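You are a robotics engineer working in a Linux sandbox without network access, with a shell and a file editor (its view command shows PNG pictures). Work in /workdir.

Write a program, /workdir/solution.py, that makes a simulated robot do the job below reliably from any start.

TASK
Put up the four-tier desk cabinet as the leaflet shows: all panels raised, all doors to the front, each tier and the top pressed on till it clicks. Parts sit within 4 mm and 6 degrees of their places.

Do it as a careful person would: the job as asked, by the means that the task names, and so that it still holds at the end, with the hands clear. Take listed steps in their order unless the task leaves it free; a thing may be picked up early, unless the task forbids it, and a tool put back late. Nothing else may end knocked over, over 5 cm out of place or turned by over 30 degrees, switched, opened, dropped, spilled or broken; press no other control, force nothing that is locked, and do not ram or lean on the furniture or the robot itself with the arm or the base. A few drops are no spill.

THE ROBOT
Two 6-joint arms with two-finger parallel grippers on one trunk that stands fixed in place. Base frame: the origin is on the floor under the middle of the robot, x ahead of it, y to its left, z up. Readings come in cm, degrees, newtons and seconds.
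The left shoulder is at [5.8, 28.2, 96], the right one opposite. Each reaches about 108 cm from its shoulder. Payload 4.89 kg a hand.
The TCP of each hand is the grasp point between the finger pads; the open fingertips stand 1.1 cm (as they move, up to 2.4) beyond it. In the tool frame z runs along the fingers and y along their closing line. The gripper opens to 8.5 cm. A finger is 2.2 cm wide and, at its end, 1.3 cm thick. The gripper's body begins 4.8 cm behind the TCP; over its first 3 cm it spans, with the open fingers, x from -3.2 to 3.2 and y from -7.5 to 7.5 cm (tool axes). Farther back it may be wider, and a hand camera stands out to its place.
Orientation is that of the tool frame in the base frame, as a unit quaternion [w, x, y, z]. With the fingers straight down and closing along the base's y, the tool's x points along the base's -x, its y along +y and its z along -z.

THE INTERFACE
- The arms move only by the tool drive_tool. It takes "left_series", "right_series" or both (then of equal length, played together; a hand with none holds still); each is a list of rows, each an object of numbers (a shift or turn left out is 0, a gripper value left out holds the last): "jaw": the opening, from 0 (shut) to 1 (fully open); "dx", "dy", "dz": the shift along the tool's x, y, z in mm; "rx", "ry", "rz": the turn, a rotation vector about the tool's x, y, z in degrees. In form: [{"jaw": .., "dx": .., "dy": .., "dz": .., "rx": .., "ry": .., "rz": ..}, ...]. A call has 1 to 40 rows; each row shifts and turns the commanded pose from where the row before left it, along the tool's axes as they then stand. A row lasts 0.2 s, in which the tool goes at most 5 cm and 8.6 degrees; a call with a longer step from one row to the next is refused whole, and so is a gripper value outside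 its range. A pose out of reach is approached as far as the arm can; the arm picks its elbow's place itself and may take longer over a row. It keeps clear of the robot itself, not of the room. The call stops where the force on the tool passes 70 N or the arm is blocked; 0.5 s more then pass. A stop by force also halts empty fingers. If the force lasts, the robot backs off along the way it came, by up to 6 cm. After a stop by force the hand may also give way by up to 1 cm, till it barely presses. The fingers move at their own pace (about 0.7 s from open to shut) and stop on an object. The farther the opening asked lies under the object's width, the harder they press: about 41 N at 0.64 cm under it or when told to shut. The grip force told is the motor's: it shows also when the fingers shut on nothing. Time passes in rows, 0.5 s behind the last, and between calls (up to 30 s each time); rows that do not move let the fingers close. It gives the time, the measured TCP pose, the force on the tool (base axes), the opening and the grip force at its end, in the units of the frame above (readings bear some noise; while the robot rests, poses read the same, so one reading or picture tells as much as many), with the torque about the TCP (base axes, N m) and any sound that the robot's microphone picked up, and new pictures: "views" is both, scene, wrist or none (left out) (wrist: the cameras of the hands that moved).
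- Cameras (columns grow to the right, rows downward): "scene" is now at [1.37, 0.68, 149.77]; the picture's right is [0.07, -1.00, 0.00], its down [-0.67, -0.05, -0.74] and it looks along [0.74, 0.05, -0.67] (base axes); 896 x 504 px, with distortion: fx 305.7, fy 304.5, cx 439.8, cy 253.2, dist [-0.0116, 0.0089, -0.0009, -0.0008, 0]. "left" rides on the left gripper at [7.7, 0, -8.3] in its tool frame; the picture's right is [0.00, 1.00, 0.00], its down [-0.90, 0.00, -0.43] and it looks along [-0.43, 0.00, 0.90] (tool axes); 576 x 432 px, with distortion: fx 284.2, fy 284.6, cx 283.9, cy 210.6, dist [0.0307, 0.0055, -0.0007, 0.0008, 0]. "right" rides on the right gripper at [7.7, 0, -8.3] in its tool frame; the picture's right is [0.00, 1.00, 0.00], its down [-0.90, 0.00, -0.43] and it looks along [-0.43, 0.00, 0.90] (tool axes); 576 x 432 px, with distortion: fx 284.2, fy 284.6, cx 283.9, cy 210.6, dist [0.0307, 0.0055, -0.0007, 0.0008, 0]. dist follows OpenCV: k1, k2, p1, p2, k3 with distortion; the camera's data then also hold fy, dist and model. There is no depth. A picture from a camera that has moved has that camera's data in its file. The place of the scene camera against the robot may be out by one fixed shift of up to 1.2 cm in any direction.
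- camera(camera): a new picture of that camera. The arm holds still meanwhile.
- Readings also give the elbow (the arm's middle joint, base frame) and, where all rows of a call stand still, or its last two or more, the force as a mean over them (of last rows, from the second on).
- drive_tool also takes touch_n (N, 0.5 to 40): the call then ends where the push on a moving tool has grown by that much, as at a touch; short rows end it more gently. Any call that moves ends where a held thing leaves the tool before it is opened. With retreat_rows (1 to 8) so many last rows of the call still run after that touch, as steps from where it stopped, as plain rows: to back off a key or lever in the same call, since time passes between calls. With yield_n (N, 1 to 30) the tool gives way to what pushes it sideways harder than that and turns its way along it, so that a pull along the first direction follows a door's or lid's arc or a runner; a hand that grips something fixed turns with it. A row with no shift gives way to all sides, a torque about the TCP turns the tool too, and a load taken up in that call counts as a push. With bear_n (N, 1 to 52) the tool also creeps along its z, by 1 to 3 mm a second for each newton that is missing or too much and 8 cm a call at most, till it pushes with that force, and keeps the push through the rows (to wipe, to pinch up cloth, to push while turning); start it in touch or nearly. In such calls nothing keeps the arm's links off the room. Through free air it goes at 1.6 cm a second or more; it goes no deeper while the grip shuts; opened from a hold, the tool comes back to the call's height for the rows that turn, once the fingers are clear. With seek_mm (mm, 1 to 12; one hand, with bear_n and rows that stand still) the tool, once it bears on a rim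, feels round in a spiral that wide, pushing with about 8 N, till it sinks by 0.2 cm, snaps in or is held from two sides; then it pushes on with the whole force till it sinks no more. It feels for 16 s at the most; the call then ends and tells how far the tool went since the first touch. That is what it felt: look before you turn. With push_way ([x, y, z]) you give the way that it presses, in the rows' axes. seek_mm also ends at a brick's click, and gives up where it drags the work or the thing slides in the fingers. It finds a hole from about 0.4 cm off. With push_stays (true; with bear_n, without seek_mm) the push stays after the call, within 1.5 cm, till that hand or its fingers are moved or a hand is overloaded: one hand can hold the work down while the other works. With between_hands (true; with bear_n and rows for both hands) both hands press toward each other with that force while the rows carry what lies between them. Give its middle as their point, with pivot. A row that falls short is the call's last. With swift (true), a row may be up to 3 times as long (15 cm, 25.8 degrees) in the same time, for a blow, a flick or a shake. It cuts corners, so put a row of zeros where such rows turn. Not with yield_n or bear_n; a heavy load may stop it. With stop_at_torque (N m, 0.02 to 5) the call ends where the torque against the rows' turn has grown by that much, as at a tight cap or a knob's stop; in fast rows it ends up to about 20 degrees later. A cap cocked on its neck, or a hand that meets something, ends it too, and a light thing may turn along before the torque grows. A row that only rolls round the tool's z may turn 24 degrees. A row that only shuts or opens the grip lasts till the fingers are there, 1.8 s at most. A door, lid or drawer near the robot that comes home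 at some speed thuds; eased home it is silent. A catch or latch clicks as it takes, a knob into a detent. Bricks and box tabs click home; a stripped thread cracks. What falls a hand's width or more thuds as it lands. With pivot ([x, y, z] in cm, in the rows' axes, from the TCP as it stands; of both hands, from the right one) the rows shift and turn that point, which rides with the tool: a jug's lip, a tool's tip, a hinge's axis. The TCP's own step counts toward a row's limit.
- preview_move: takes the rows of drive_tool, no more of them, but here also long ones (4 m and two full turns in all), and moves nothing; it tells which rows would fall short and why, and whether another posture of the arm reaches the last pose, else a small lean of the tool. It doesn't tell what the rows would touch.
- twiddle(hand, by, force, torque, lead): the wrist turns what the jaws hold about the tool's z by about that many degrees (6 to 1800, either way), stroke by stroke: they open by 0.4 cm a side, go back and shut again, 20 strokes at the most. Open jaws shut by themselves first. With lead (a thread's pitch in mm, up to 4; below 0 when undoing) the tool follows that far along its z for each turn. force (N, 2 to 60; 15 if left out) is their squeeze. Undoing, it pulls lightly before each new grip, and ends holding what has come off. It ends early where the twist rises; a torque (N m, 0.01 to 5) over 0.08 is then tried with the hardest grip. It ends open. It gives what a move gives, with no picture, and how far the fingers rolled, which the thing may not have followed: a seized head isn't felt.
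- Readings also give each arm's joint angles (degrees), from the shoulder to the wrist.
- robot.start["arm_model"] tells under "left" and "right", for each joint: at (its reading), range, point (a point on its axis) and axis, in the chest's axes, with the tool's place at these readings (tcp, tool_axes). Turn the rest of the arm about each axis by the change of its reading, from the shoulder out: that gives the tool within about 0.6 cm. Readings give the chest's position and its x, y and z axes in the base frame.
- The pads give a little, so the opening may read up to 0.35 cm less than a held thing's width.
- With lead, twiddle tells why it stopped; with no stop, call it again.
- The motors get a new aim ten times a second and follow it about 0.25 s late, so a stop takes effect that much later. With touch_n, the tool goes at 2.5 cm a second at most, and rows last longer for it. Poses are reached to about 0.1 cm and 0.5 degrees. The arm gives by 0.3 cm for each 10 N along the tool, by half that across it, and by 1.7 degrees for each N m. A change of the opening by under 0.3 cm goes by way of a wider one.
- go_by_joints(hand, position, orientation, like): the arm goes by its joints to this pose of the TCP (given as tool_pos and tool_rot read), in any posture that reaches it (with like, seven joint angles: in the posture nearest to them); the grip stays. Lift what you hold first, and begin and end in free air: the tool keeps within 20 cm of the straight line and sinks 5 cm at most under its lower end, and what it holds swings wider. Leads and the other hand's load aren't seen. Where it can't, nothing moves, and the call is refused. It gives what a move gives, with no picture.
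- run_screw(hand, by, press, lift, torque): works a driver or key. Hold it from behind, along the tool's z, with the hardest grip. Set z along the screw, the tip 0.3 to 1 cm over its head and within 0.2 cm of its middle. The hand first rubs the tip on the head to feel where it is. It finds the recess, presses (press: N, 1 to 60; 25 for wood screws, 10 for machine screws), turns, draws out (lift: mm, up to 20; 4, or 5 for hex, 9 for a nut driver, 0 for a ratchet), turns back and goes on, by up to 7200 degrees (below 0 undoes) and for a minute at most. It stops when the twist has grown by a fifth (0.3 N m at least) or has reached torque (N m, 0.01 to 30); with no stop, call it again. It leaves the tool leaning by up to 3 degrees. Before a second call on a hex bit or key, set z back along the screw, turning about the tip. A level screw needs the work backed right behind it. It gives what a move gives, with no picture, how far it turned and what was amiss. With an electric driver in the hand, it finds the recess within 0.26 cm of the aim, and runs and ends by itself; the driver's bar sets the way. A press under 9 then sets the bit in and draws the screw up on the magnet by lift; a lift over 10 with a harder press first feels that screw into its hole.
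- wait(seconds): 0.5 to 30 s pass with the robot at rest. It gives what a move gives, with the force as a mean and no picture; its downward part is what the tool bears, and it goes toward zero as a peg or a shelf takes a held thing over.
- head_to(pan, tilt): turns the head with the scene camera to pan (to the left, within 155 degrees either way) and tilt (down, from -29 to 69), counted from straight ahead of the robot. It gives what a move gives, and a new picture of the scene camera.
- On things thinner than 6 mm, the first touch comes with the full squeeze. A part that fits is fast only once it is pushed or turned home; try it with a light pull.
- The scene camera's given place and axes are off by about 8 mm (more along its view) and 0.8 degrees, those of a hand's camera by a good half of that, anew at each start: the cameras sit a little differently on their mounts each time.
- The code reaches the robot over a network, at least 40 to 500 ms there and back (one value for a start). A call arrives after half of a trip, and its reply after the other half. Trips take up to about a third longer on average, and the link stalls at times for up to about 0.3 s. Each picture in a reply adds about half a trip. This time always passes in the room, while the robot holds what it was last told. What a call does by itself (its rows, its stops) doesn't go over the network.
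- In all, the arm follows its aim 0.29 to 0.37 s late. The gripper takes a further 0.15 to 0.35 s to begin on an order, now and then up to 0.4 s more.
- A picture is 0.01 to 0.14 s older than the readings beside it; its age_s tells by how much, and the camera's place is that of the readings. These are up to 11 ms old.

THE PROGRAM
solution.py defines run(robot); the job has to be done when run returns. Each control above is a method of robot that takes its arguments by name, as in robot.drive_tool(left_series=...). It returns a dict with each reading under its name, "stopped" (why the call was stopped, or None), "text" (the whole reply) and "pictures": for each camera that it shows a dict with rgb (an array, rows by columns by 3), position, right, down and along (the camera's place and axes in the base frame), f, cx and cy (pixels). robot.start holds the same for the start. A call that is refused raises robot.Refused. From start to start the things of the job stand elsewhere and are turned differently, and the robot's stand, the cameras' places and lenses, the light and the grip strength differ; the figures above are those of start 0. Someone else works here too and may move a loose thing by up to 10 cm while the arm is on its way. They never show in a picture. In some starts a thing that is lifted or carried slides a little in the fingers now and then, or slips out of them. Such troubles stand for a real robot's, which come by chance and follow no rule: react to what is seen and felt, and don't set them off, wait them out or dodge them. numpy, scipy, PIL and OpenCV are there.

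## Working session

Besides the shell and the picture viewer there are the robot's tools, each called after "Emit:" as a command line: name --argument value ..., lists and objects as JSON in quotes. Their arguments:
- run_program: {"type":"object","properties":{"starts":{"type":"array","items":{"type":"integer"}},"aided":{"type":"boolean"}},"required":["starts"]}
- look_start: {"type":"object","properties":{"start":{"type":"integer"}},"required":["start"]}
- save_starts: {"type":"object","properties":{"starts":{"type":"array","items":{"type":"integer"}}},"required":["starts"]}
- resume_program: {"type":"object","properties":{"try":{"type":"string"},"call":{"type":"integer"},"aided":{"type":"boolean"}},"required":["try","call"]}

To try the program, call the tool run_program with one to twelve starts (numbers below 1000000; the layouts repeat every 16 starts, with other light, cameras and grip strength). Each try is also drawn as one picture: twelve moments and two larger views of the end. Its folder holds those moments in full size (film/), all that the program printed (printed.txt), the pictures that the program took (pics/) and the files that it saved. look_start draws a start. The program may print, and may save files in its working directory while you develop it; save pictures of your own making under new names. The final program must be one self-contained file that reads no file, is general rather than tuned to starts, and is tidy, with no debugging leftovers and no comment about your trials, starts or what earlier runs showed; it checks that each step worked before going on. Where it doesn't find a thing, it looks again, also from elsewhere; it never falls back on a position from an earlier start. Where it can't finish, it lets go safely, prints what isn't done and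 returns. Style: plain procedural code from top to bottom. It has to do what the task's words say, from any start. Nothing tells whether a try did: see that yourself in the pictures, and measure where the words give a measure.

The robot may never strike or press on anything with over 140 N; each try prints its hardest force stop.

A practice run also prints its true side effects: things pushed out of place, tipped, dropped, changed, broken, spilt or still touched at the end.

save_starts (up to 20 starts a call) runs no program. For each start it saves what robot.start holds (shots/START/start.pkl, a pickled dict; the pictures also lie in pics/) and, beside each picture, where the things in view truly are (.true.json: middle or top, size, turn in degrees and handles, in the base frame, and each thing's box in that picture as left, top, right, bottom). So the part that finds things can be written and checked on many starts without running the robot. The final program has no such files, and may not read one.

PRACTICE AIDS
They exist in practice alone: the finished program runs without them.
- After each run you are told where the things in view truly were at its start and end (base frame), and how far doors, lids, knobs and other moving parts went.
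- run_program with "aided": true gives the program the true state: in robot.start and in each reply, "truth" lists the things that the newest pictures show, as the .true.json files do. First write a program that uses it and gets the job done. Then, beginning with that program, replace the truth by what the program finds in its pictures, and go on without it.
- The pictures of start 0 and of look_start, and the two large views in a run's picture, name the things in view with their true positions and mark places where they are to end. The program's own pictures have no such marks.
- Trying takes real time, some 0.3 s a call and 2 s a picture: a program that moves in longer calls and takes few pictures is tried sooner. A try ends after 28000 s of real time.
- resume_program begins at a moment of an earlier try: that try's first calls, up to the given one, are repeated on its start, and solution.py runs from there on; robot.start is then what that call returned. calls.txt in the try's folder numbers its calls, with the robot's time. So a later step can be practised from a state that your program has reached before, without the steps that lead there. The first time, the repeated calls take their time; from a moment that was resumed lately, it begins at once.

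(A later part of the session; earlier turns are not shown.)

```bash
cd /workdir && cmp solution.py dev/solution_final.py && cmp solution.py runs/037_start41011/solution.py && echo same && wc -l solution.py && ls runs | tail -20
```

```text
same
1188 solution.py
034_start70008
034_start70010
034_start70011
034_start70013
034_start70015
035_start70013
036_start70013
037_start41000
037_start41001
037_start41002
037_start41004
037_start41005
037_start41006
037_start41007
037_start41008
037_start41009
037_start41010
037_start41011
037_start70013
038_start41009
```

```bash
cd /workdir && sed -n 1,420p solution.py
```

```text
"""Puts up the four-tier desk cabinet with the two arms and their hand cameras.

Lengths are in cm and angles in degrees. A frame is a pair (origin, axes). A part's frame
lies in the middle of its underside, with u to its back, v to its left and w up.
"""
from itertools import product

import cv2
import numpy as np
from scipy.spatial.transform import Rotation

SQUARE = np.eye(3)
AHEAD, LEFTWARD, UP = SQUARE
BASE = np.zeros(3), SQUARE
FINGERS_DOWN = np.diag([-1.0, 1.0, -1.0])
SIDE = {'left': 1, 'right': -1}
OTHER = {'left': 'right', 'right': 'left'}
OPEN = 8.5
CAMERA_ON_TOOL = np.array([7.7, 0.0, -8.3])
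DESK_HEIGHT = 74.0  # first guess only: the desk is felt for

TIERS = ('white', 'blue', 'green', 'pink')
PARTS = TIERS + ('top',)
HALF = np.array([7.8, 10.0])
PITCH = 7.6
FLOOR, FRONT_RIM, RIM, WALL_TOP = 1.0, 1.3, 2.4, 8.1
TOP_RIM = 1.2
HANDLE = np.array([0.7, 4.0, 2.55])
# A panel's tab: distance from the hinge, width along the hinge, thickness, height over the panel.
# Its crests and its foot are the lines that show when it stands: how far outside the hinge,
# how high, and whether their outer (1) or inner (-1) side stands out.
SIDE_PANEL = dict(length=6.4, half=7.4, tab=(4.45, 2.8, 0.5, 1.5), crests=[(0.1, 7.9, -1), (-0.25, 7.5, 1)],
                  foot=[(-0.2, 1.7, 1)])
PANELS = {
    'left': dict(SIDE_PANEL, hinge=(0, 9.45, 1.7), inward=(0, -1, 0)),
    'right': dict(SIDE_PANEL, hinge=(0, -9.45, 1.7), inward=(0, 1, 0)),
    'back': dict(hinge=(7.3, 0, 1.2), inward=(-1, 0, 0), length=6.9, half=9.1, tab=(4.6, 2.4, 0.5, 1.5),
                 crests=[(-0.1, 8.1, -1), (-0.25, 7.9, 1)], foot=[(-0.35, 1.3, 1)]),
    'front': dict(hinge=(-7.3, 0, 1.2), inward=(1, 0, 0), length=6.9, half=9.1, tab=(4.25, 1.6, 1.4, 1.5),
                  crests=[(-0.25, 8.1, -1)], foot=[]),
}
TAB_REACH = 1.3  # how far the tabs of raised panels stand out from the outline
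CLEARANCE = 4.0  # how high over its seat a part is carried
# How freely a fit may shift and turn a part that lies level at a known height, and one that lies loose on the stack.
LEVEL, LOOSE = (2, 2, 0, 0, 0, 10), (2, 2, 1, 2, 2, 10)
# Weights of red, green and blue that make each kind of surface stand out from the grey desk.
TINTS = {'white': (0.3, 0.4, 0.3), 'blue': (-1.0, 0.0, 1.0), 'green': (-0.7, 1.4, -0.7), 'pink': (1.2, -1.2, 0.0)}

# Distances and spins of the camera from which a part is looked for.
FAR_VIEWS = (44, 0), (44, -35), (44, 35), (55, 0)
ALL_VIEWS = (27, 0), *FAR_VIEWS, (27, -25), (27, 25)

state = {}


class Unfinished(Exception):
    """A step could not be done."""


# ---------------------------------------------------------------- geometry

def turn(axis, angle):
    return Rotation.from_rotvec(np.asarray(axis, float) * angle, degrees=True).as_matrix()


def yaw_of(axes):
    return np.degrees(np.arctan2(axes[1, 0], axes[0, 0]))


def level(x, y, z, yaw):
    return np.array([x, y, z], float), turn(UP, yaw)


def shifted(frame, change):
    """The frame after a shift and a turn, both given in its own axes."""
    origin, axes = frame
    return origin + axes @ change[:3], axes @ Rotation.from_rotvec(change[3:], degrees=True).as_matrix()


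def grid(*ranges):
    """Every combination of the values, one to a row."""
    return np.stack(np.meshgrid(*ranges), -1).reshape(-1, len(ranges))


def distance_to(spots, frames):
    """How far the spots lie outside the nearest of the parts at these frames."""
    outside = [np.abs((spots[..., :2] - origin[:2]) @ axes[:2, :2]) - HALF for origin, axes in frames]
    return np.max(outside, -1).min(0)


def fingertip(opening):
    """How far the fingertips stand beyond the TCP."""
    return np.sqrt(5.7 ** 2 - max(opening / 2 - 0.6, 0) ** 2) - 3.3


def panel_axes(panel, angle):
    """Hinge point, and the ways along the panel, out of its face and along its hinge."""
    inward = np.array(PANELS[panel]['inward'], float)
    pivot = np.cross(inward, UP)
    swing = turn(pivot, angle)
    return np.array(PANELS[panel]['hinge'], float), swing @ inward, swing @ UP, pivot


# ---------------------------------------------------------------- pictures

def make_view(hand, picture, tool, opening):
    rgb = picture['rgb'].astype(np.float32)
    view = dict(picture, hand=hand, tool=tool, opening=opening)
    view['layers'] = {tint: rgb @ np.float32(weights) for tint, weights in TINTS.items()}
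    view['glow'] = cv2.GaussianBlur(view['layers']['white'], (0, 0), 4) + 10
    return view


def camera_frame(view, mount=None):
    given = np.array(view['position'], float), np.array([view['right'], view['down'], view['along']], float).T
    return shifted(given, state['mount'][view['hand']] if mount is None else mount)


def project(view, points, mount=None):
    origin, axes = camera_frame(view, mount)
    local = (points - origin) @ axes
    depth = np.maximum(local[..., 2], 0.1)
    x, y = np.clip(local[..., 0] / depth, -1.6, 1.6), np.clip(local[..., 1] / depth, -1.6, 1.6)
    k1, k2, p1, p2, k3 = view['dist']
    r2 = x * x + y * y
    gain = 1 + r2 * (k1 + r2 * (k2 + r2 * k3))
    column = view['f'] * (x * gain + 2 * p1 * x * y + p2 * (r2 + 2 * x * x)) + view['cx']
    row = view['fy'] * (y * gain + p1 * (r2 + 2 * y * y) + 2 * p2 * x * y) + view['cy']
    return np.stack([column, row], -1)


def sample(image, pixels):
    pixels = pixels.astype(np.float32)
    return cv2.remap(image, pixels[..., 0], pixels[..., 1], cv2.INTER_LINEAR, borderMode=cv2.BORDER_REPLICATE)


def behind_box(eye, points, frame, low, high):
    """Which points the box hides from the eye."""
    start = (eye - frame[0]) @ frame[1]
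    ray = (points - eye) @ frame[1] + 1e-9
    a, b = (np.array(low) - start) / ray, (np.array(high) - start) / ray
    enter, leave = np.minimum(a, b).max(-1), np.maximum(a, b).min(-1)
    return (enter < leave) & (enter < 1) & (leave > 0)


def in_sight(view, points):
    """Which points lie in the picture and are not hidden by the hand's own fingers."""
    pixels = project(view, points)
    size = np.array(view['rgb'].shape[1::-1])
    seen = ((pixels > 5) & (pixels < size - 6)).all(-1)
    eye = camera_frame(view)[0]
    gap, tip = view['opening'] / 2, fingertip(view['opening'])
    boxes = [((-3.3, -5, -12), (3.3, 5, -6))]
    for s in (1, -1):
        boxes.append(((-1.4, s * (gap - 0.25), -5), (1.4, s * (gap + 1.6), tip + 0.3)))
        boxes.append(((-1.9, s * max(gap - 1.5, 0), -5), (1.9, s * (gap + 3.4), tip - 3.6)))
    for low, high in boxes:
        seen &= ~behind_box(eye, points, view['tool'], low, high)
    return seen


# ---------------------------------------------------------------- the parts' edges

def face_edges(middle, first, second, tint):
    """The four edges of a rectangular face, given by its middle and two half sides."""
    return [(middle + s * a - b, middle + s * a + b, -s * a, tint)
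            for a, b in ((first, second), (second, first)) for s in (1, -1)]


def wall_lines(panel, kind, tint):
    """The crests or the foot of a raised panel, as edges."""
    hinge, _, out, pivot = panel_axes(panel, 90)
    half = (PANELS[panel]['half'] - 0.5) * pivot
    middles = [(hinge * [1, 1, 0] + offset * out + height * UP, side) for offset, height, side in PANELS[panel][kind]]
    return [(middle - half, middle + half, side * out, tint) for middle, side in middles]


def panel_edges(name, panel, raised):
    """The edges that tell whether one panel of a tier is folded or raised."""
    hinge, along, out, pivot = panel_axes(panel, 90 if raised else 0)
    distance, width, thickness, height = PANELS[panel]['tab']
    if raised:
        middle, depth = hinge + (distance + thickness / 2 - 0.08) * along + (height / 2 + 0.07) * out, 0.63 * out
    else:
        middle, depth = hinge + distance * along + height * out, thickness / 2 * along
    edges = wall_lines(panel, 'crests', name if panel == 'front' else 'white') if raised else []
    if panel == 'front':
        for s in (1, -1):
            edges += face_edges(middle + s * 0.5 * pivot, 0.25 * pivot, depth, 'white')[:3]
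    elif panel != 'back' or not raised:
        edges += face_edges(middle, depth, width / 2 * pivot, 'white')
    return edges


def part_edges(view, name, frame, raised):
    """Edges of a part as (end, end, way into the face that stands out, tint); raised tells how its panels are."""
    outline = face_edges(np.zeros(3), HALF[0] * AHEAD, HALF[1] * LEFTWARD, 'white')
    eye = (camera_frame(view)[0] - frame[0]) @ frame[1]
    if name == 'top':
        # A rim whose outer face shows is left out: in bright light it cannot be told from that face's foot.
        rims = [(a + TOP_RIM * UP, b + TOP_RIM * UP, inward, tint) for a, b, inward, tint in outline
                if (a - eye) @ inward < 0.15 * eye[2] * np.linalg.norm(inward)]
        return rims + face_edges(HANDLE[2] * UP, HANDLE[0] * AHEAD, HANDLE[1] * LEFTWARD, 'white')
    edges = []
    for panel, (a, b, inward, _) in zip(('back', 'front', 'left', 'right'), outline):
        facing = (eye - a) @ inward < 0
        rim = (FRONT_RIM if panel == 'front' else RIM) * UP
        if facing and name != 'white':
            edges.append((a, b, UP, name))
        elif facing or panel != 'back' or raised[panel] is False:
            edges.append((a + rim, b + rim, inward, name))
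    for panel, up in raised.items():
        if up is not None:
            edges += panel_edges(name, panel, up)
        if up:
            edges += wall_lines(panel, 'foot', 'white')
    return edges


def edge_points(edges):
    """Points along the edges, with each one's way along its edge, way inward, tint and edge number."""
    rows = []
    for number, (a, b, inward, tint) in enumerate(edges):
        length = np.linalg.norm(b - a)
        margin = min(0.5, (0.25 + 0.03 * length) / length)
        for share in np.linspace(margin, 1 - margin, max(1, int(2 * length))):
            rows.append((a + share * (b - a), (b - a) / length, inward / np.linalg.norm(inward), tint, number))
    return [np.array(column) for column in zip(*rows)]


def find_edges(view, frame, edges, reach):
    """Looks across each visible edge point, up to reach pixels, for the step that it should make."""
    local, along, inward, tints, numbers = edge_points(edges)
    points = frame[0] + local @ frame[1].T
    pixels = project(view, points)
    tangent = project(view, points + 0.05 * along @ frame[1].T) - pixels
    tangent /= np.linalg.norm(tangent, axis=1, keepdims=True) + 1e-9
    normal = tangent[:, ::-1] * [1, -1]
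    normal *= np.sign(((project(view, points + 0.05 * inward @ frame[1].T) - pixels) * normal).sum(1))[:, None]
    steps = np.arange(-reach - 1.5, reach + 1.6, 0.5)
    cuts = pixels[:, None] + steps[:, None] * normal[:, None]
    profile = np.zeros(cuts.shape[:2])
    for tint in set(tints):
        own = tints == tint
        profile[own] = sum(sample(view['layers'][tint], cuts[own] + k * tangent[own, None]) for k in (-1.2, 0, 1.2)) / 3
    profile /= sample(view['glow'], pixels[:, None])
    slope = (profile[:, 4:] + profile[:, 3:-1] - profile[:, 1:-3] - profile[:, :-4]) / 3
    left, middle, right = slope[:, :-2], slope[:, 1:-1], slope[:, 2:]
    offsets = steps[3:-3]
    merit = np.where((middle >= left) & (middle > right), middle, 0) * np.exp(-0.5 * (offsets / reach) ** 2)
    best = np.arange(len(points)), merit.argmax(1)
    skew = (right - left)[best] / np.maximum((2 * middle - left - right)[best], 1e-9)
    offset = offsets[best[1]] + 0.25 * np.clip(skew, -1, 1)
    strength = np.where(merit[best] > 0, middle[best], 0)
    seen = in_sight(view, points)
    found = dict(local=local, pixel=pixels + offset[:, None] * normal, normal=normal, offset=offset, number=numbers,
                 weight=np.clip((strength - 0.01) / 0.04, 0, 1))
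    return {key: value[seen] for key, value in found.items()}


def edges_at(view, name, frame, raised, reach):
    return find_edges(view, frame, part_edges(view, name, frame, raised), reach)


def misfit(view, frame, found, mount=None):
    """Weighted distance in pixels between the model's edge points and the steps found."""
    pixels = project(view, frame[0] + found['local'] @ frame[1].T, mount)
    return ((pixels - found['pixel']) * found['normal']).sum(1) * found['weight']


def support(found):
    """Share of the visible edges that have their step where it belongs; long edges count a little more."""
    if len(found['number']) < 6:
        return 0.0
    counts = np.bincount(found['number'])[found['number']]
    return np.average(found['weight'] * (np.abs(found['offset']) < 1.3), weights=counts ** -0.5)


def solve(residuals, x, scale, rounds):
    """Least squares in which residuals beyond scale count less, and x is drawn lightly to zero."""
    unit = np.eye(len(x))
    for _ in range(rounds):
        r = residuals(x)
        slopes = np.array([residuals(x + 1e-4 * e) - r for e in unit]) / 1e-4
        weighted = slopes / (1 + (r / scale) ** 2)
        x = x - np.linalg.solve(weighted @ slopes.T + unit, weighted @ r + x)
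    return x


def fit_part(view, name, frame, raised, slack=LEVEL, reaches=(7, 4, 2, 2)):
    """Moves the frame till the part's edges lie on the picture's; slack tells how freely in each of its six ways."""
    slack = np.array(slack, float)
    change = np.zeros(6)
    for reach in reaches:
        now = shifted(frame, change * slack)
        found = edges_at(view, name, now, raised, reach)
        change = solve(lambda c: misfit(view, shifted(frame, c * slack), found), change, reach / 3, 2)
    now = shifted(frame, change * slack)
    found = edges_at(view, name, now, raised, 2)
    return now, support(found) * min(1, len(found['number']) / 90)


def plane_slopes(view, tint, frame, height, span):
    """How steeply the tint grows along the frame's u and v, over a square at this height in it."""
    plane = frame[0] + np.stack(np.meshgrid(span, span, [height], indexing='ij'), -1)[:, :, 0] @ frame[1].T
    pixels = project(view, plane)
    gain = in_sight(view, plane) / sample(view['glow'], pixels)
    return [slope * gain for slope in np.gradient(cv2.GaussianBlur(sample(view['layers'][tint], pixels), (0, 0), 0.7))]


def likely_frames(view, name, frame, raised, radius, yaws):
    """The few frames, shifted within radius and turned by one of the yaws, at which the part's edges lie on steps."""
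    steps = np.arange(-radius, radius + 0.1, 0.4)
    span = np.arange(-radius - 14, radius + 14.1, 0.2)
    slopes, scores = {}, np.zeros((len(yaws), len(steps), len(steps)), np.float32)
    for score, yaw in zip(scores, yaws):
        axes = turn(UP, yaw)
        for a, b, inward, tint in part_edges(view, name, (frame[0], frame[1] @ axes), raised):
            height, length = round(2 * a[2]) / 2, np.linalg.norm(b - a)
            if (height, tint) not in slopes:
                slopes[height, tint] = plane_slopes(view, tint, frame, height, span)
            way = axes @ (-(a + b) if inward is UP else inward)
            way = np.float32(way[:2] / np.linalg.norm(way[:2]))
            rise = np.clip((way[0] * slopes[height, tint][0] + way[1] * slopes[height, tint][1]) / 0.05, 0, 1)
            rise = cv2.dilate(rise, np.ones((3, 3)))
            cells = np.round((np.linspace(a, b, 3 + int(length / 2))[1:-1] @ axes.T + 14)[:, :2] / 0.2).astype(int)
            score += sum(rise[i::2, j::2][:len(steps), :len(steps)] for i, j in cells) * np.sqrt(length) / len(cells)
    guesses = []
    for _ in range(3 + int(radius)):
        k, i, j = np.unravel_index(scores.argmax(), scores.shape)
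        guesses.append(shifted(frame, np.array([steps[i], steps[j], 0, 0, 0, yaws[k]])))
        scores[:, max(i - 3, 0):i + 4, max(j - 3, 0):j + 4] = 0
    return guesses


def gap_between(middles, yaws, other):
    """Least gap between outlines at these middles and yaws, and another part's; below 0 they overlap."""
    c, s = np.cos(np.radians(yaws)), np.sin(np.radians(yaws))
    own = np.stack([np.stack([c, s], -1), np.stack([-s, c], -1)], -2)
    theirs = other[1][:2, :2].T
    apart = middles[..., :2] - other[0][:2]
    overlap = np.abs(own @ theirs.T)
    along_own = np.abs((own * apart[..., None, :]).sum(-1)) - HALF - overlap @ HALF
    along_theirs = np.abs(apart @ theirs.T) - HALF - HALF @ overlap
    return np.maximum(along_own.max(-1), along_theirs.max(-1))


def best_of(fits):
    return max(fits, key=lambda fit: fit[1])


def search_part(view, name, frame, radius, yaws, slack=LEVEL, taken=()):
    """The best fit of a part near a frame, away from the frames that are taken; a doubtful panel is tried both ways."""
    believed = state['raised'][name]
    fits = []
    for doubt in (True, False) if None in believed.values() else (True,):
        raised = {panel: doubt if up is None else up for panel, up in believed.items()}
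        fits.append(fit_part(view, name, frame, raised, slack))
        if best_of(fits)[1] < 0.8:
            guesses = [guess for guess in likely_frames(view, name, frame, raised, radius, yaws)
                       if all(gap_between(guess[0], yaw_of(guess[1]), other) > -3 for other in taken)]
            fits += [fit_part(view, name, guess, raised, slack, reaches)
                     for guess in guesses[:3] for reaches in ((7, 4, 2, 2), (4, 3, 2, 2))]
    return best_of(fits)


def desk_bounds(view, frames):
    """The desk's front edge, and its side edge on the side of this view's hand."""
    s = SIDE[view['hand']]
    middles = np.array([frame[0] for frame in frames])
    xs = np.arange(middles[:, 0].min() - 32, middles[:, 0].max(), 0.5)
    ys = s * np.arange((s * middles[:, 1]).max() - 30, (s * middles[:, 1]).max() + 50, 0.5)
    ground = np.stack(np.meshgrid(xs, ys, [state['desk']], indexing='ij'), -1)[:, :, 0]
    colour = np.log(sample(cv2.GaussianBlur(view['rgb'].astype(np.float32), (0, 0), 1.2), project(view, ground)) + 8)
    shade = np.dstack([colour[..., 0] - colour[..., 2], colour[..., 1] - colour[..., 2], 0.12 * colour[..., 1]])
    distance = distance_to(ground, frames)
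    usable = in_sight(view, ground) & (distance > 1.5)
    grey = np.median(shade[usable & (distance < 4)], 0)
    votes = np.clip((0.08 - np.linalg.norm(shade - grey, axis=-1)) / 0.04, -1, 1) * usable
    totals = votes[::-1].cumsum(0)[::-1].cumsum(1)
    i, j = np.unravel_index(totals.argmax(), totals.shape)
    return xs[i], ys[j]


def solve_mount(hand, sightings):
    """Finds how a camera really sits on its hand from sightings (view, part, its frame there) of resting parts."""
    names = sorted({name for _, name, _ in sightings})
    first = {name: frame for _, name, frame in sightings}

    def frames(x):
        return {name: level(*(first[name][0][:2] + (dx, dy)), state['desk'], yaw_of(first[name][1]) + swing)
                for name, (dx, dy, swing) in zip(names, x[6:].reshape(-1, 3))}

    def residuals(x):
        now = frames(x)
        return np.hstack([misfit(view, now[name], edges, x[:6]) for (view, name, _), edges in zip(sightings, found)])

    x = np.append(state['mount'][hand], np.zeros(3 * len(names)))
    found = [edges_at(view, name, frame, state['raised'][name], 2) for view, name, frame in sightings]
    for scale in (4.0, 1.5, 0.7):
        x = solve(residuals, x, scale, 3)
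    state['mount'][hand] = x[:6]
    state['frames'].update(frames(x))


def sightings_in(views, search):
    """The folded parts that show well in these views: searched for near their frames, or right at them."""
    sightings = []
    for view in views:
        for name, frame in state['frames'].items():
            if in_sight(view, frame[0]) and np.linalg.norm(frame[0] - camera_frame(view)[0]) < 62:
                if search:
                    fit, share = search_part(view, name, frame, 2.4, (-3, 0, 3), slack=(2, 2, 1, 1, 1, 10))
                else:
                    fit, share = frame, support(edges_at(view, name, frame, state['raised'][name], 2))
                if share > 0.68:
                    sightings.append((view, name, fit))
    return sightings
```

```bash
cd /workdir && for d in runs/037_*; do echo "== $d: $(cmp $d/solution.py solution.py && echo same) calls $(wc -l < $d/calls.txt)"; head -c 400 $d/printed.txt; done; ls runs/037_start41009 | head -20; python3 -c "import ast;ast.parse(open('solution.py').read());print('parses')"; grep -n "open(\|pickle\|truth\|sleep" solution.py
```

```text
== runs/037_start41000: same calls 390
The cabinet is up.
== runs/037_start41001: same calls 387
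The cabinet is up.
== runs/037_start41002: same calls 413
The cabinet is up.
== runs/037_start41004: same calls 383
The cabinet is up.
== runs/037_start41005: same calls 395
The cabinet is up.
== runs/037_start41006: same calls 400
The cabinet is up.
== runs/037_start41007: same calls 389
The cabinet is up.
== runs/037_start41008: same calls 413
The cabinet is up.
== runs/037_start41009: same calls 422
The cabinet is up.
== runs/037_start41010: same calls 383
The cabinet is up.
== runs/037_start41011: same calls 383
The cabinet is up.
== runs/037_start70013: same calls 380
The cabinet is up.
calls.txt
film
film.png
pics
printed.txt
solution.py
parses
```

```bash
cd /workdir && sed -n 900,1188p solution.py
```

```text
def wall_grip(side, lean):
    """The tool's pose in a tier's frame as it holds a raised side panel, in front of the tab."""
    axes = tool_axes(SQUARE, lean)
    return np.array([-2.9, 9.45 * SIDE[side], 4.0]) - fingertip(0) * axes[:, 2], axes


def slide(hand, name, goal):
    """Slides a tier over the desk to the goal."""
    frame = state['frames'][name]
    way = [frame] + sliding_way(name, goal)
    standing = state['raised'][name][hand]

    def margin(grip):
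        poses = [placed(stop, grip) for stop in way]
        return min(min(3, reach_left(hand, pose), room_left(pose, 2.4, [name])) for pose in poses)

    grip = max([(wall_grip if standing else side_tab_grip)(hand, lean) for lean in (15, 22, 30, 38, 45)], key=margin)
    if take(hand, frame, grip, 0.47, 2.4, 7 if standing else 4):
        stops = [stop for a, b in zip(way, way[1:]) for stop in between(a, b, 1.5, 3.0)]
        drive(hand, [raised_by(placed(stop, grip), 0.15) for stop in [frame] + stops])
        origin, axes = held_frame(hand, grip)
        state['frames'][name] = level(*origin[:2], state['desk'], yaw_of(axes))
        let_go(hand)


def slide_till_there(hand, name, goal):
    for _ in range(6):
        distance, angle = distance_and_angle(locate(hand, name), goal)
        if distance < 1.0 and angle < 3:
            return
        slide(hand, name, goal)
    raise Unfinished('the %s tier could not be moved into place' % name)


def unfold(hand, name):
    """Raises the sides, then the back and the door frame, looking before and after each."""
    s = SIDE[hand]
    for _ in range(24):
        frame = locate(hand, name)
        lying = [panel for panel in (OTHER[hand], hand, 'back', 'front') if not state['raised'][name][panel]]
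        aside = 22 if name == 'white' else max(s * state['frames']['white'][0][1] + 35, 24)
        bench = free_place(name, state['front'], s * aside)
        cramped = working_margin(hand, name, frame) < min(1.0, working_margin(hand, name, bench) - 1.0)
        if state['raised'][name][hand] is None:
            raise_panel(hand, name, hand)
        elif cramped or abs(yaw_of(frame[1])) > 12:
            slide(hand, name, bench)
        elif lying:
            raise_panel(hand, name, lying[0])
        else:
            return
    raise Unfinished('the panels of the %s tier are not all raised' % name)


def build_base():
    """Unfolds the white tier where an arm reaches all of it, and puts it back square."""
    x, y, _ = state['frames']['white'][0]
    hand = 'left' if sum(state['ends']) > 0 else 'right'
    for name in TIERS[1:]:
        if gap_between(np.array([state['front'] + 9, 22.0 * SIDE[hand]]), 0.0, state['frames'][name]) < 2:
            slide_till_there(hand, name, free_place(name, state['front'], 46 * SIDE[hand]))
    unfold(hand, 'white')
    slide_till_there(hand, 'white', free_place('white', np.clip(state['front'] + 12, x - 2.5, x), y, gap=1.0))


# ---------------------------------------------------------------- stacking

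def clicked(name):
    """Whether this part's latch has been heard; each part above the white tier gives one click."""
    return state['clicks'] >= PARTS.index(name)


def see_held(hand, name, expected):
    """The held part's frame in the tool's axes, near the expected one, and how well it fits."""
    view = look(hand)
    slack = (0.1, 0.1, 0.3, 1, 0.5, 0.5) if name == 'top' else (0.25, 0.15, 0.25, 0.5, 1, 0.5)
    fit, share = fit_part(view, name, placed(view['tool'], expected), state['raised'][name], slack, (12, 6, 3, 2))
    return relative(view['tool'], fit), share


def carry(hand, grip, stops):
    """Moves the held part from frame to frame; tells whether the fingers still hold it."""
    stops = [stop for a, b in zip([held_frame(hand, grip)] + stops, stops) for stop in between(a, b, 3.5, 5.0)]
    drive(hand, [placed(stop, grip) for stop in stops])
    return holding(hand)


def bring_over(hand, name, grip, beside, target):
    """Lifts the held part beside the stack and brings it over it; stops if it has moved in the fingers."""
    seen, first_share = see_held(hand, name, relative(grip, BASE))
    low = [raised_by(stop, 2.5) for stop in [state['frames'][name]] + sliding_way(name, beside)]
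    for stops in (low + [raised_by(beside, target[0][2] + CLEARANCE - beside[0][2])], [raised_by(target, CLEARANCE)]):
        if not carry(hand, grip, stops):
            return False
        now, share = see_held(hand, name, seen)
        distance, angle = distance_and_angle(seen, now)
        if share < 0.55 * first_share or distance > 0.3 or angle > 1.6:
            return False
    return True


def take_back(hand, grip, beside):
    """Lifts the held part off the stack and brings it over the desk."""
    above = raised_by(held_frame(hand, grip), CLEARANCE)
    if holding(hand):
        carry(hand, grip, [above, raised_by(beside, above[0][2] - beside[0][2])])


def seat(hand, name, grip, target):
    """Lowers the held part till it sinks into its seat, feeling round if it rests on the walls."""
    for du, dv in ((0, 0), (0.3, 0), (-0.3, 0), (0, 0.3), (0, -0.3)):
        pose = placed(shifted(target, np.array([du, dv, 0, 0, 0, 0])), grip)
        if not feel_to(hand, raised_by(pose, 1.1), 4):
            break
        settle(hand, raised_by(pose, 1.1))
        touched = not feel_to(hand, raised_by(pose, -0.8), 4, 0.15)
        height = tool_pose(hand)[0][2] - pose[0][2]
        if clicked(name) or touched and height < 0.24:
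            return True
        if not holding(hand):
            break
        drive(hand, [raised_by(tool_pose(hand), 1.1 - height)])
    return False


def press_till_click(hand, name):
    for force in (8, 14, 20):
        if not clicked(name):
            press_down(hand, force)


def press_home(hand, name):
    """Presses on the middle of a seated part, with shut fingers, till it clicks."""
    origin, axes = state['frames'][name]
    middle = origin + (HANDLE[2] if name == 'top' else FLOOR) * UP
    for lean in (5, 10, 15):
        tool = tool_axes(axes, lean)
        pose = middle - fingertip(0) * tool[:, 2], tool
        if reach_left(hand, raised_by(pose, 9)) > 1:
            break
    if travel(hand, raised_by(pose, 9), 0):
        if feel_to(hand, raised_by(pose, 1), 4) and not feel_to(hand, raised_by(pose, -0.6), 4, 0.2):
            press_till_click(hand, name)
        drive(hand, [raised_by(pose, 9)])


def leaning_frames(hand, target):
    """Frames of a part that has come down with one side on the desk and the other on the stack's edge."""
    height = target[0][2] + WALL_TOP - PITCH - state['desk']
    edge = shifted(target, np.array([0, 9.5 * SIDE[hand], WALL_TOP - PITCH, 0, 0, 0]))
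    frames = []
    for length in (18.5, 15, 12.5):
        if height < 0.7 * length:
            tilted = edge[0], edge[1] @ turn(AHEAD, -SIDE[hand] * np.degrees(np.arcsin(height / length)))
            frames.append(placed(tilted, level(0, SIDE[hand] * (length - HALF[1]), 0, 0)))
    return frames


def set_down(hand, name, grip, beside, target):
    """Lowers the part straight onto the stack or the desk, lets go, and looks where it has come to lie."""
    origin, axes = held_frame(hand, grip)
    over_stack = np.linalg.norm((origin - target[0])[:2]) < 9
    place = level(*origin[:2], target[0][2] if over_stack else state['desk'], yaw_of(axes))
    if holding(hand) and (origin[2] < place[0][2] + 6 or carry(hand, grip, [raised_by(place, 5.5)])):
        feel_to(hand, placed(raised_by(place, -1), grip), 4, 0.3)
    if over_stack:
        guesses = [place, beside] if holding(hand) else [beside, place]
    else:
        guesses = [place, target]
    let_go(hand)
    locate(hand, name, guesses + leaning_frames(hand, target))


def put_on(hand, name, grip, target):
    """Seats the held part on the stack; sets it down if it slides in the fingers, takes it back if it does not fit."""
    grip = grip_as_taken(hand, state['frames'][name], grip)
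    beside = free_place(name, target[0][0], target[0][1] + 29 * SIDE[hand], gap=4.5)
    if not on_desk(name):
        take_back(hand, grip, beside)
    elif bring_over(hand, name, grip, beside, target):
        if seat(hand, name, grip, target):
            state['frames'][name] = target
            if name == 'top':
                press_till_click(hand, name)
            let_go(hand)
            return
        take_back(hand, grip, beside)
    set_down(hand, name, grip, beside, target)


def handle_grip(spin, lean):
    """The tool's pose in the top's frame as it holds the handle: by its ends with no spin, else across it."""
    axes = tool_axes(SQUARE, lean, spin)
    width = 2 * HANDLE[0 if spin else 1]
    return (1.15 + 1.1 * abs(np.sin(np.radians(lean)))) * UP - fingertip(width) * axes[:, 2], axes, width


def plan_top(hand, target, rank):
    """Of the top's two like frames and its grips, those with which the arm best reaches both it and the target."""
    origin, axes = state['frames']['top']
    plans = []
    for half_turn, spin, lean in product((0, 180), (-90, 0, 90), range(-40, 41, 10)):
        frame = origin, axes @ turn(UP, half_turn)
        *grip, width = handle_grip(spin, lean)
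        pose, swing = placed(frame, grip), yaw_of(frame[1])
        if abs(swing) < 110 and abs(swing + spin) < 115:
            stretched = pose, raised_by(pose, 6), raised_by(placed(target, grip), CLEARANCE)
            margin = min(2.5, room_left(pose, width + 1, ['top']), *(reach_left(hand, stop) for stop in stretched))
            plans.append((3 * margin + 3 * (spin != 0) - 0.03 * abs(lean) - 0.01 * abs(swing), frame, grip, width))
    return sorted(plans, key=lambda plan: -plan[0])[rank][1:]


def off_seat(name, target):
    """How far the part is from the target, and how far it is turned; the top may lie either way round."""
    distance, angle = distance_and_angle(state['frames'][name], target)
    return distance, min(angle, 180 - angle) if name == 'top' else angle


def measure_seat(hand, below):
    """Measures the highest tier of the stack, and so the whole stack; returns the frame of the next part."""
    frame = locate(hand, below)
    for depth, name in enumerate(TIERS[TIERS.index(below)::-1]):
        state['frames'][name] = raised_by(frame, -depth * PITCH)
    return raised_by(frame, PITCH)


def stack(name, below):
    """Puts a part on the tier below and presses it, again and again till it clicks."""
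    misses = 0
    for _ in range(14):
        if on_desk(name):
            hand = 'left' if state['frames'][name][0][1] > state['frames'][below][0][1] else 'right'
            if name != 'top':
                unfold(hand, name)
            target = measure_seat(hand, below)
        frame = locate(hand, name)
        if name == 'top':
            frame, grip, width = plan_top(hand, target, misses % 4)
            state['frames'][name] = frame
        else:
            grip, width = wall_grip(hand, 15), 0.44
        if take(hand, frame, grip, width, min(width + 2, OPEN), 4 if name == 'top' else 7):
            put_on(hand, name, grip, target)
        else:
            misses += 1
        distance, angle = off_seat(name, target)
        if not clicked(name) and distance < 0.5 and angle < 4:
            press_home(hand, name)
        if clicked(name):
            state['frames'][name] = target
            return
    raise Unfinished('the %s part is not on' % name)


def check_cabinet():
    """Looks whether the top sits square on the highest tier."""
    target = raised_by(state['frames'][TIERS[-1]], PITCH)
    locate('right', 'top')
    distance, angle = off_seat('top', target)
    if distance > 0.4 or angle > 6:
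        raise Unfinished('the top seems to sit %.1f cm and %.0f degrees off its place' % (distance, angle))


def release(hand):
    """Sets down whatever the hand still grips."""
    if holding(hand) and state['reading'][hand + '_finger_force'] > 10:
        feel_to(hand, raised_by(tool_pose(hand), -40), 4)
        let_go(hand)


def run(robot):
    state.update(robot=robot, reading=robot.start, desk=DESK_HEIGHT, clicks=0, frames={},
                 mount={hand: np.zeros(6) for hand in SIDE},
                 raised={name: {} if name == 'top' else dict.fromkeys(PANELS, False) for name in PARTS})
    try:
        prepare()
        build_base()
        for below, name in zip(PARTS, PARTS[1:]):
            stack(name, below)
        check_cabinet()
        print('The cabinet is up.')
    except (Unfinished, robot.Refused) as reason:
        print('Not finished: %s. Not yet on: %s.' % (reason, ', '.join(PARTS[state['clicks'] + 1:]) or 'nothing'))
        for hand in SIDE:
            release(hand)
    for hand in SIDE:
        park(hand)
```

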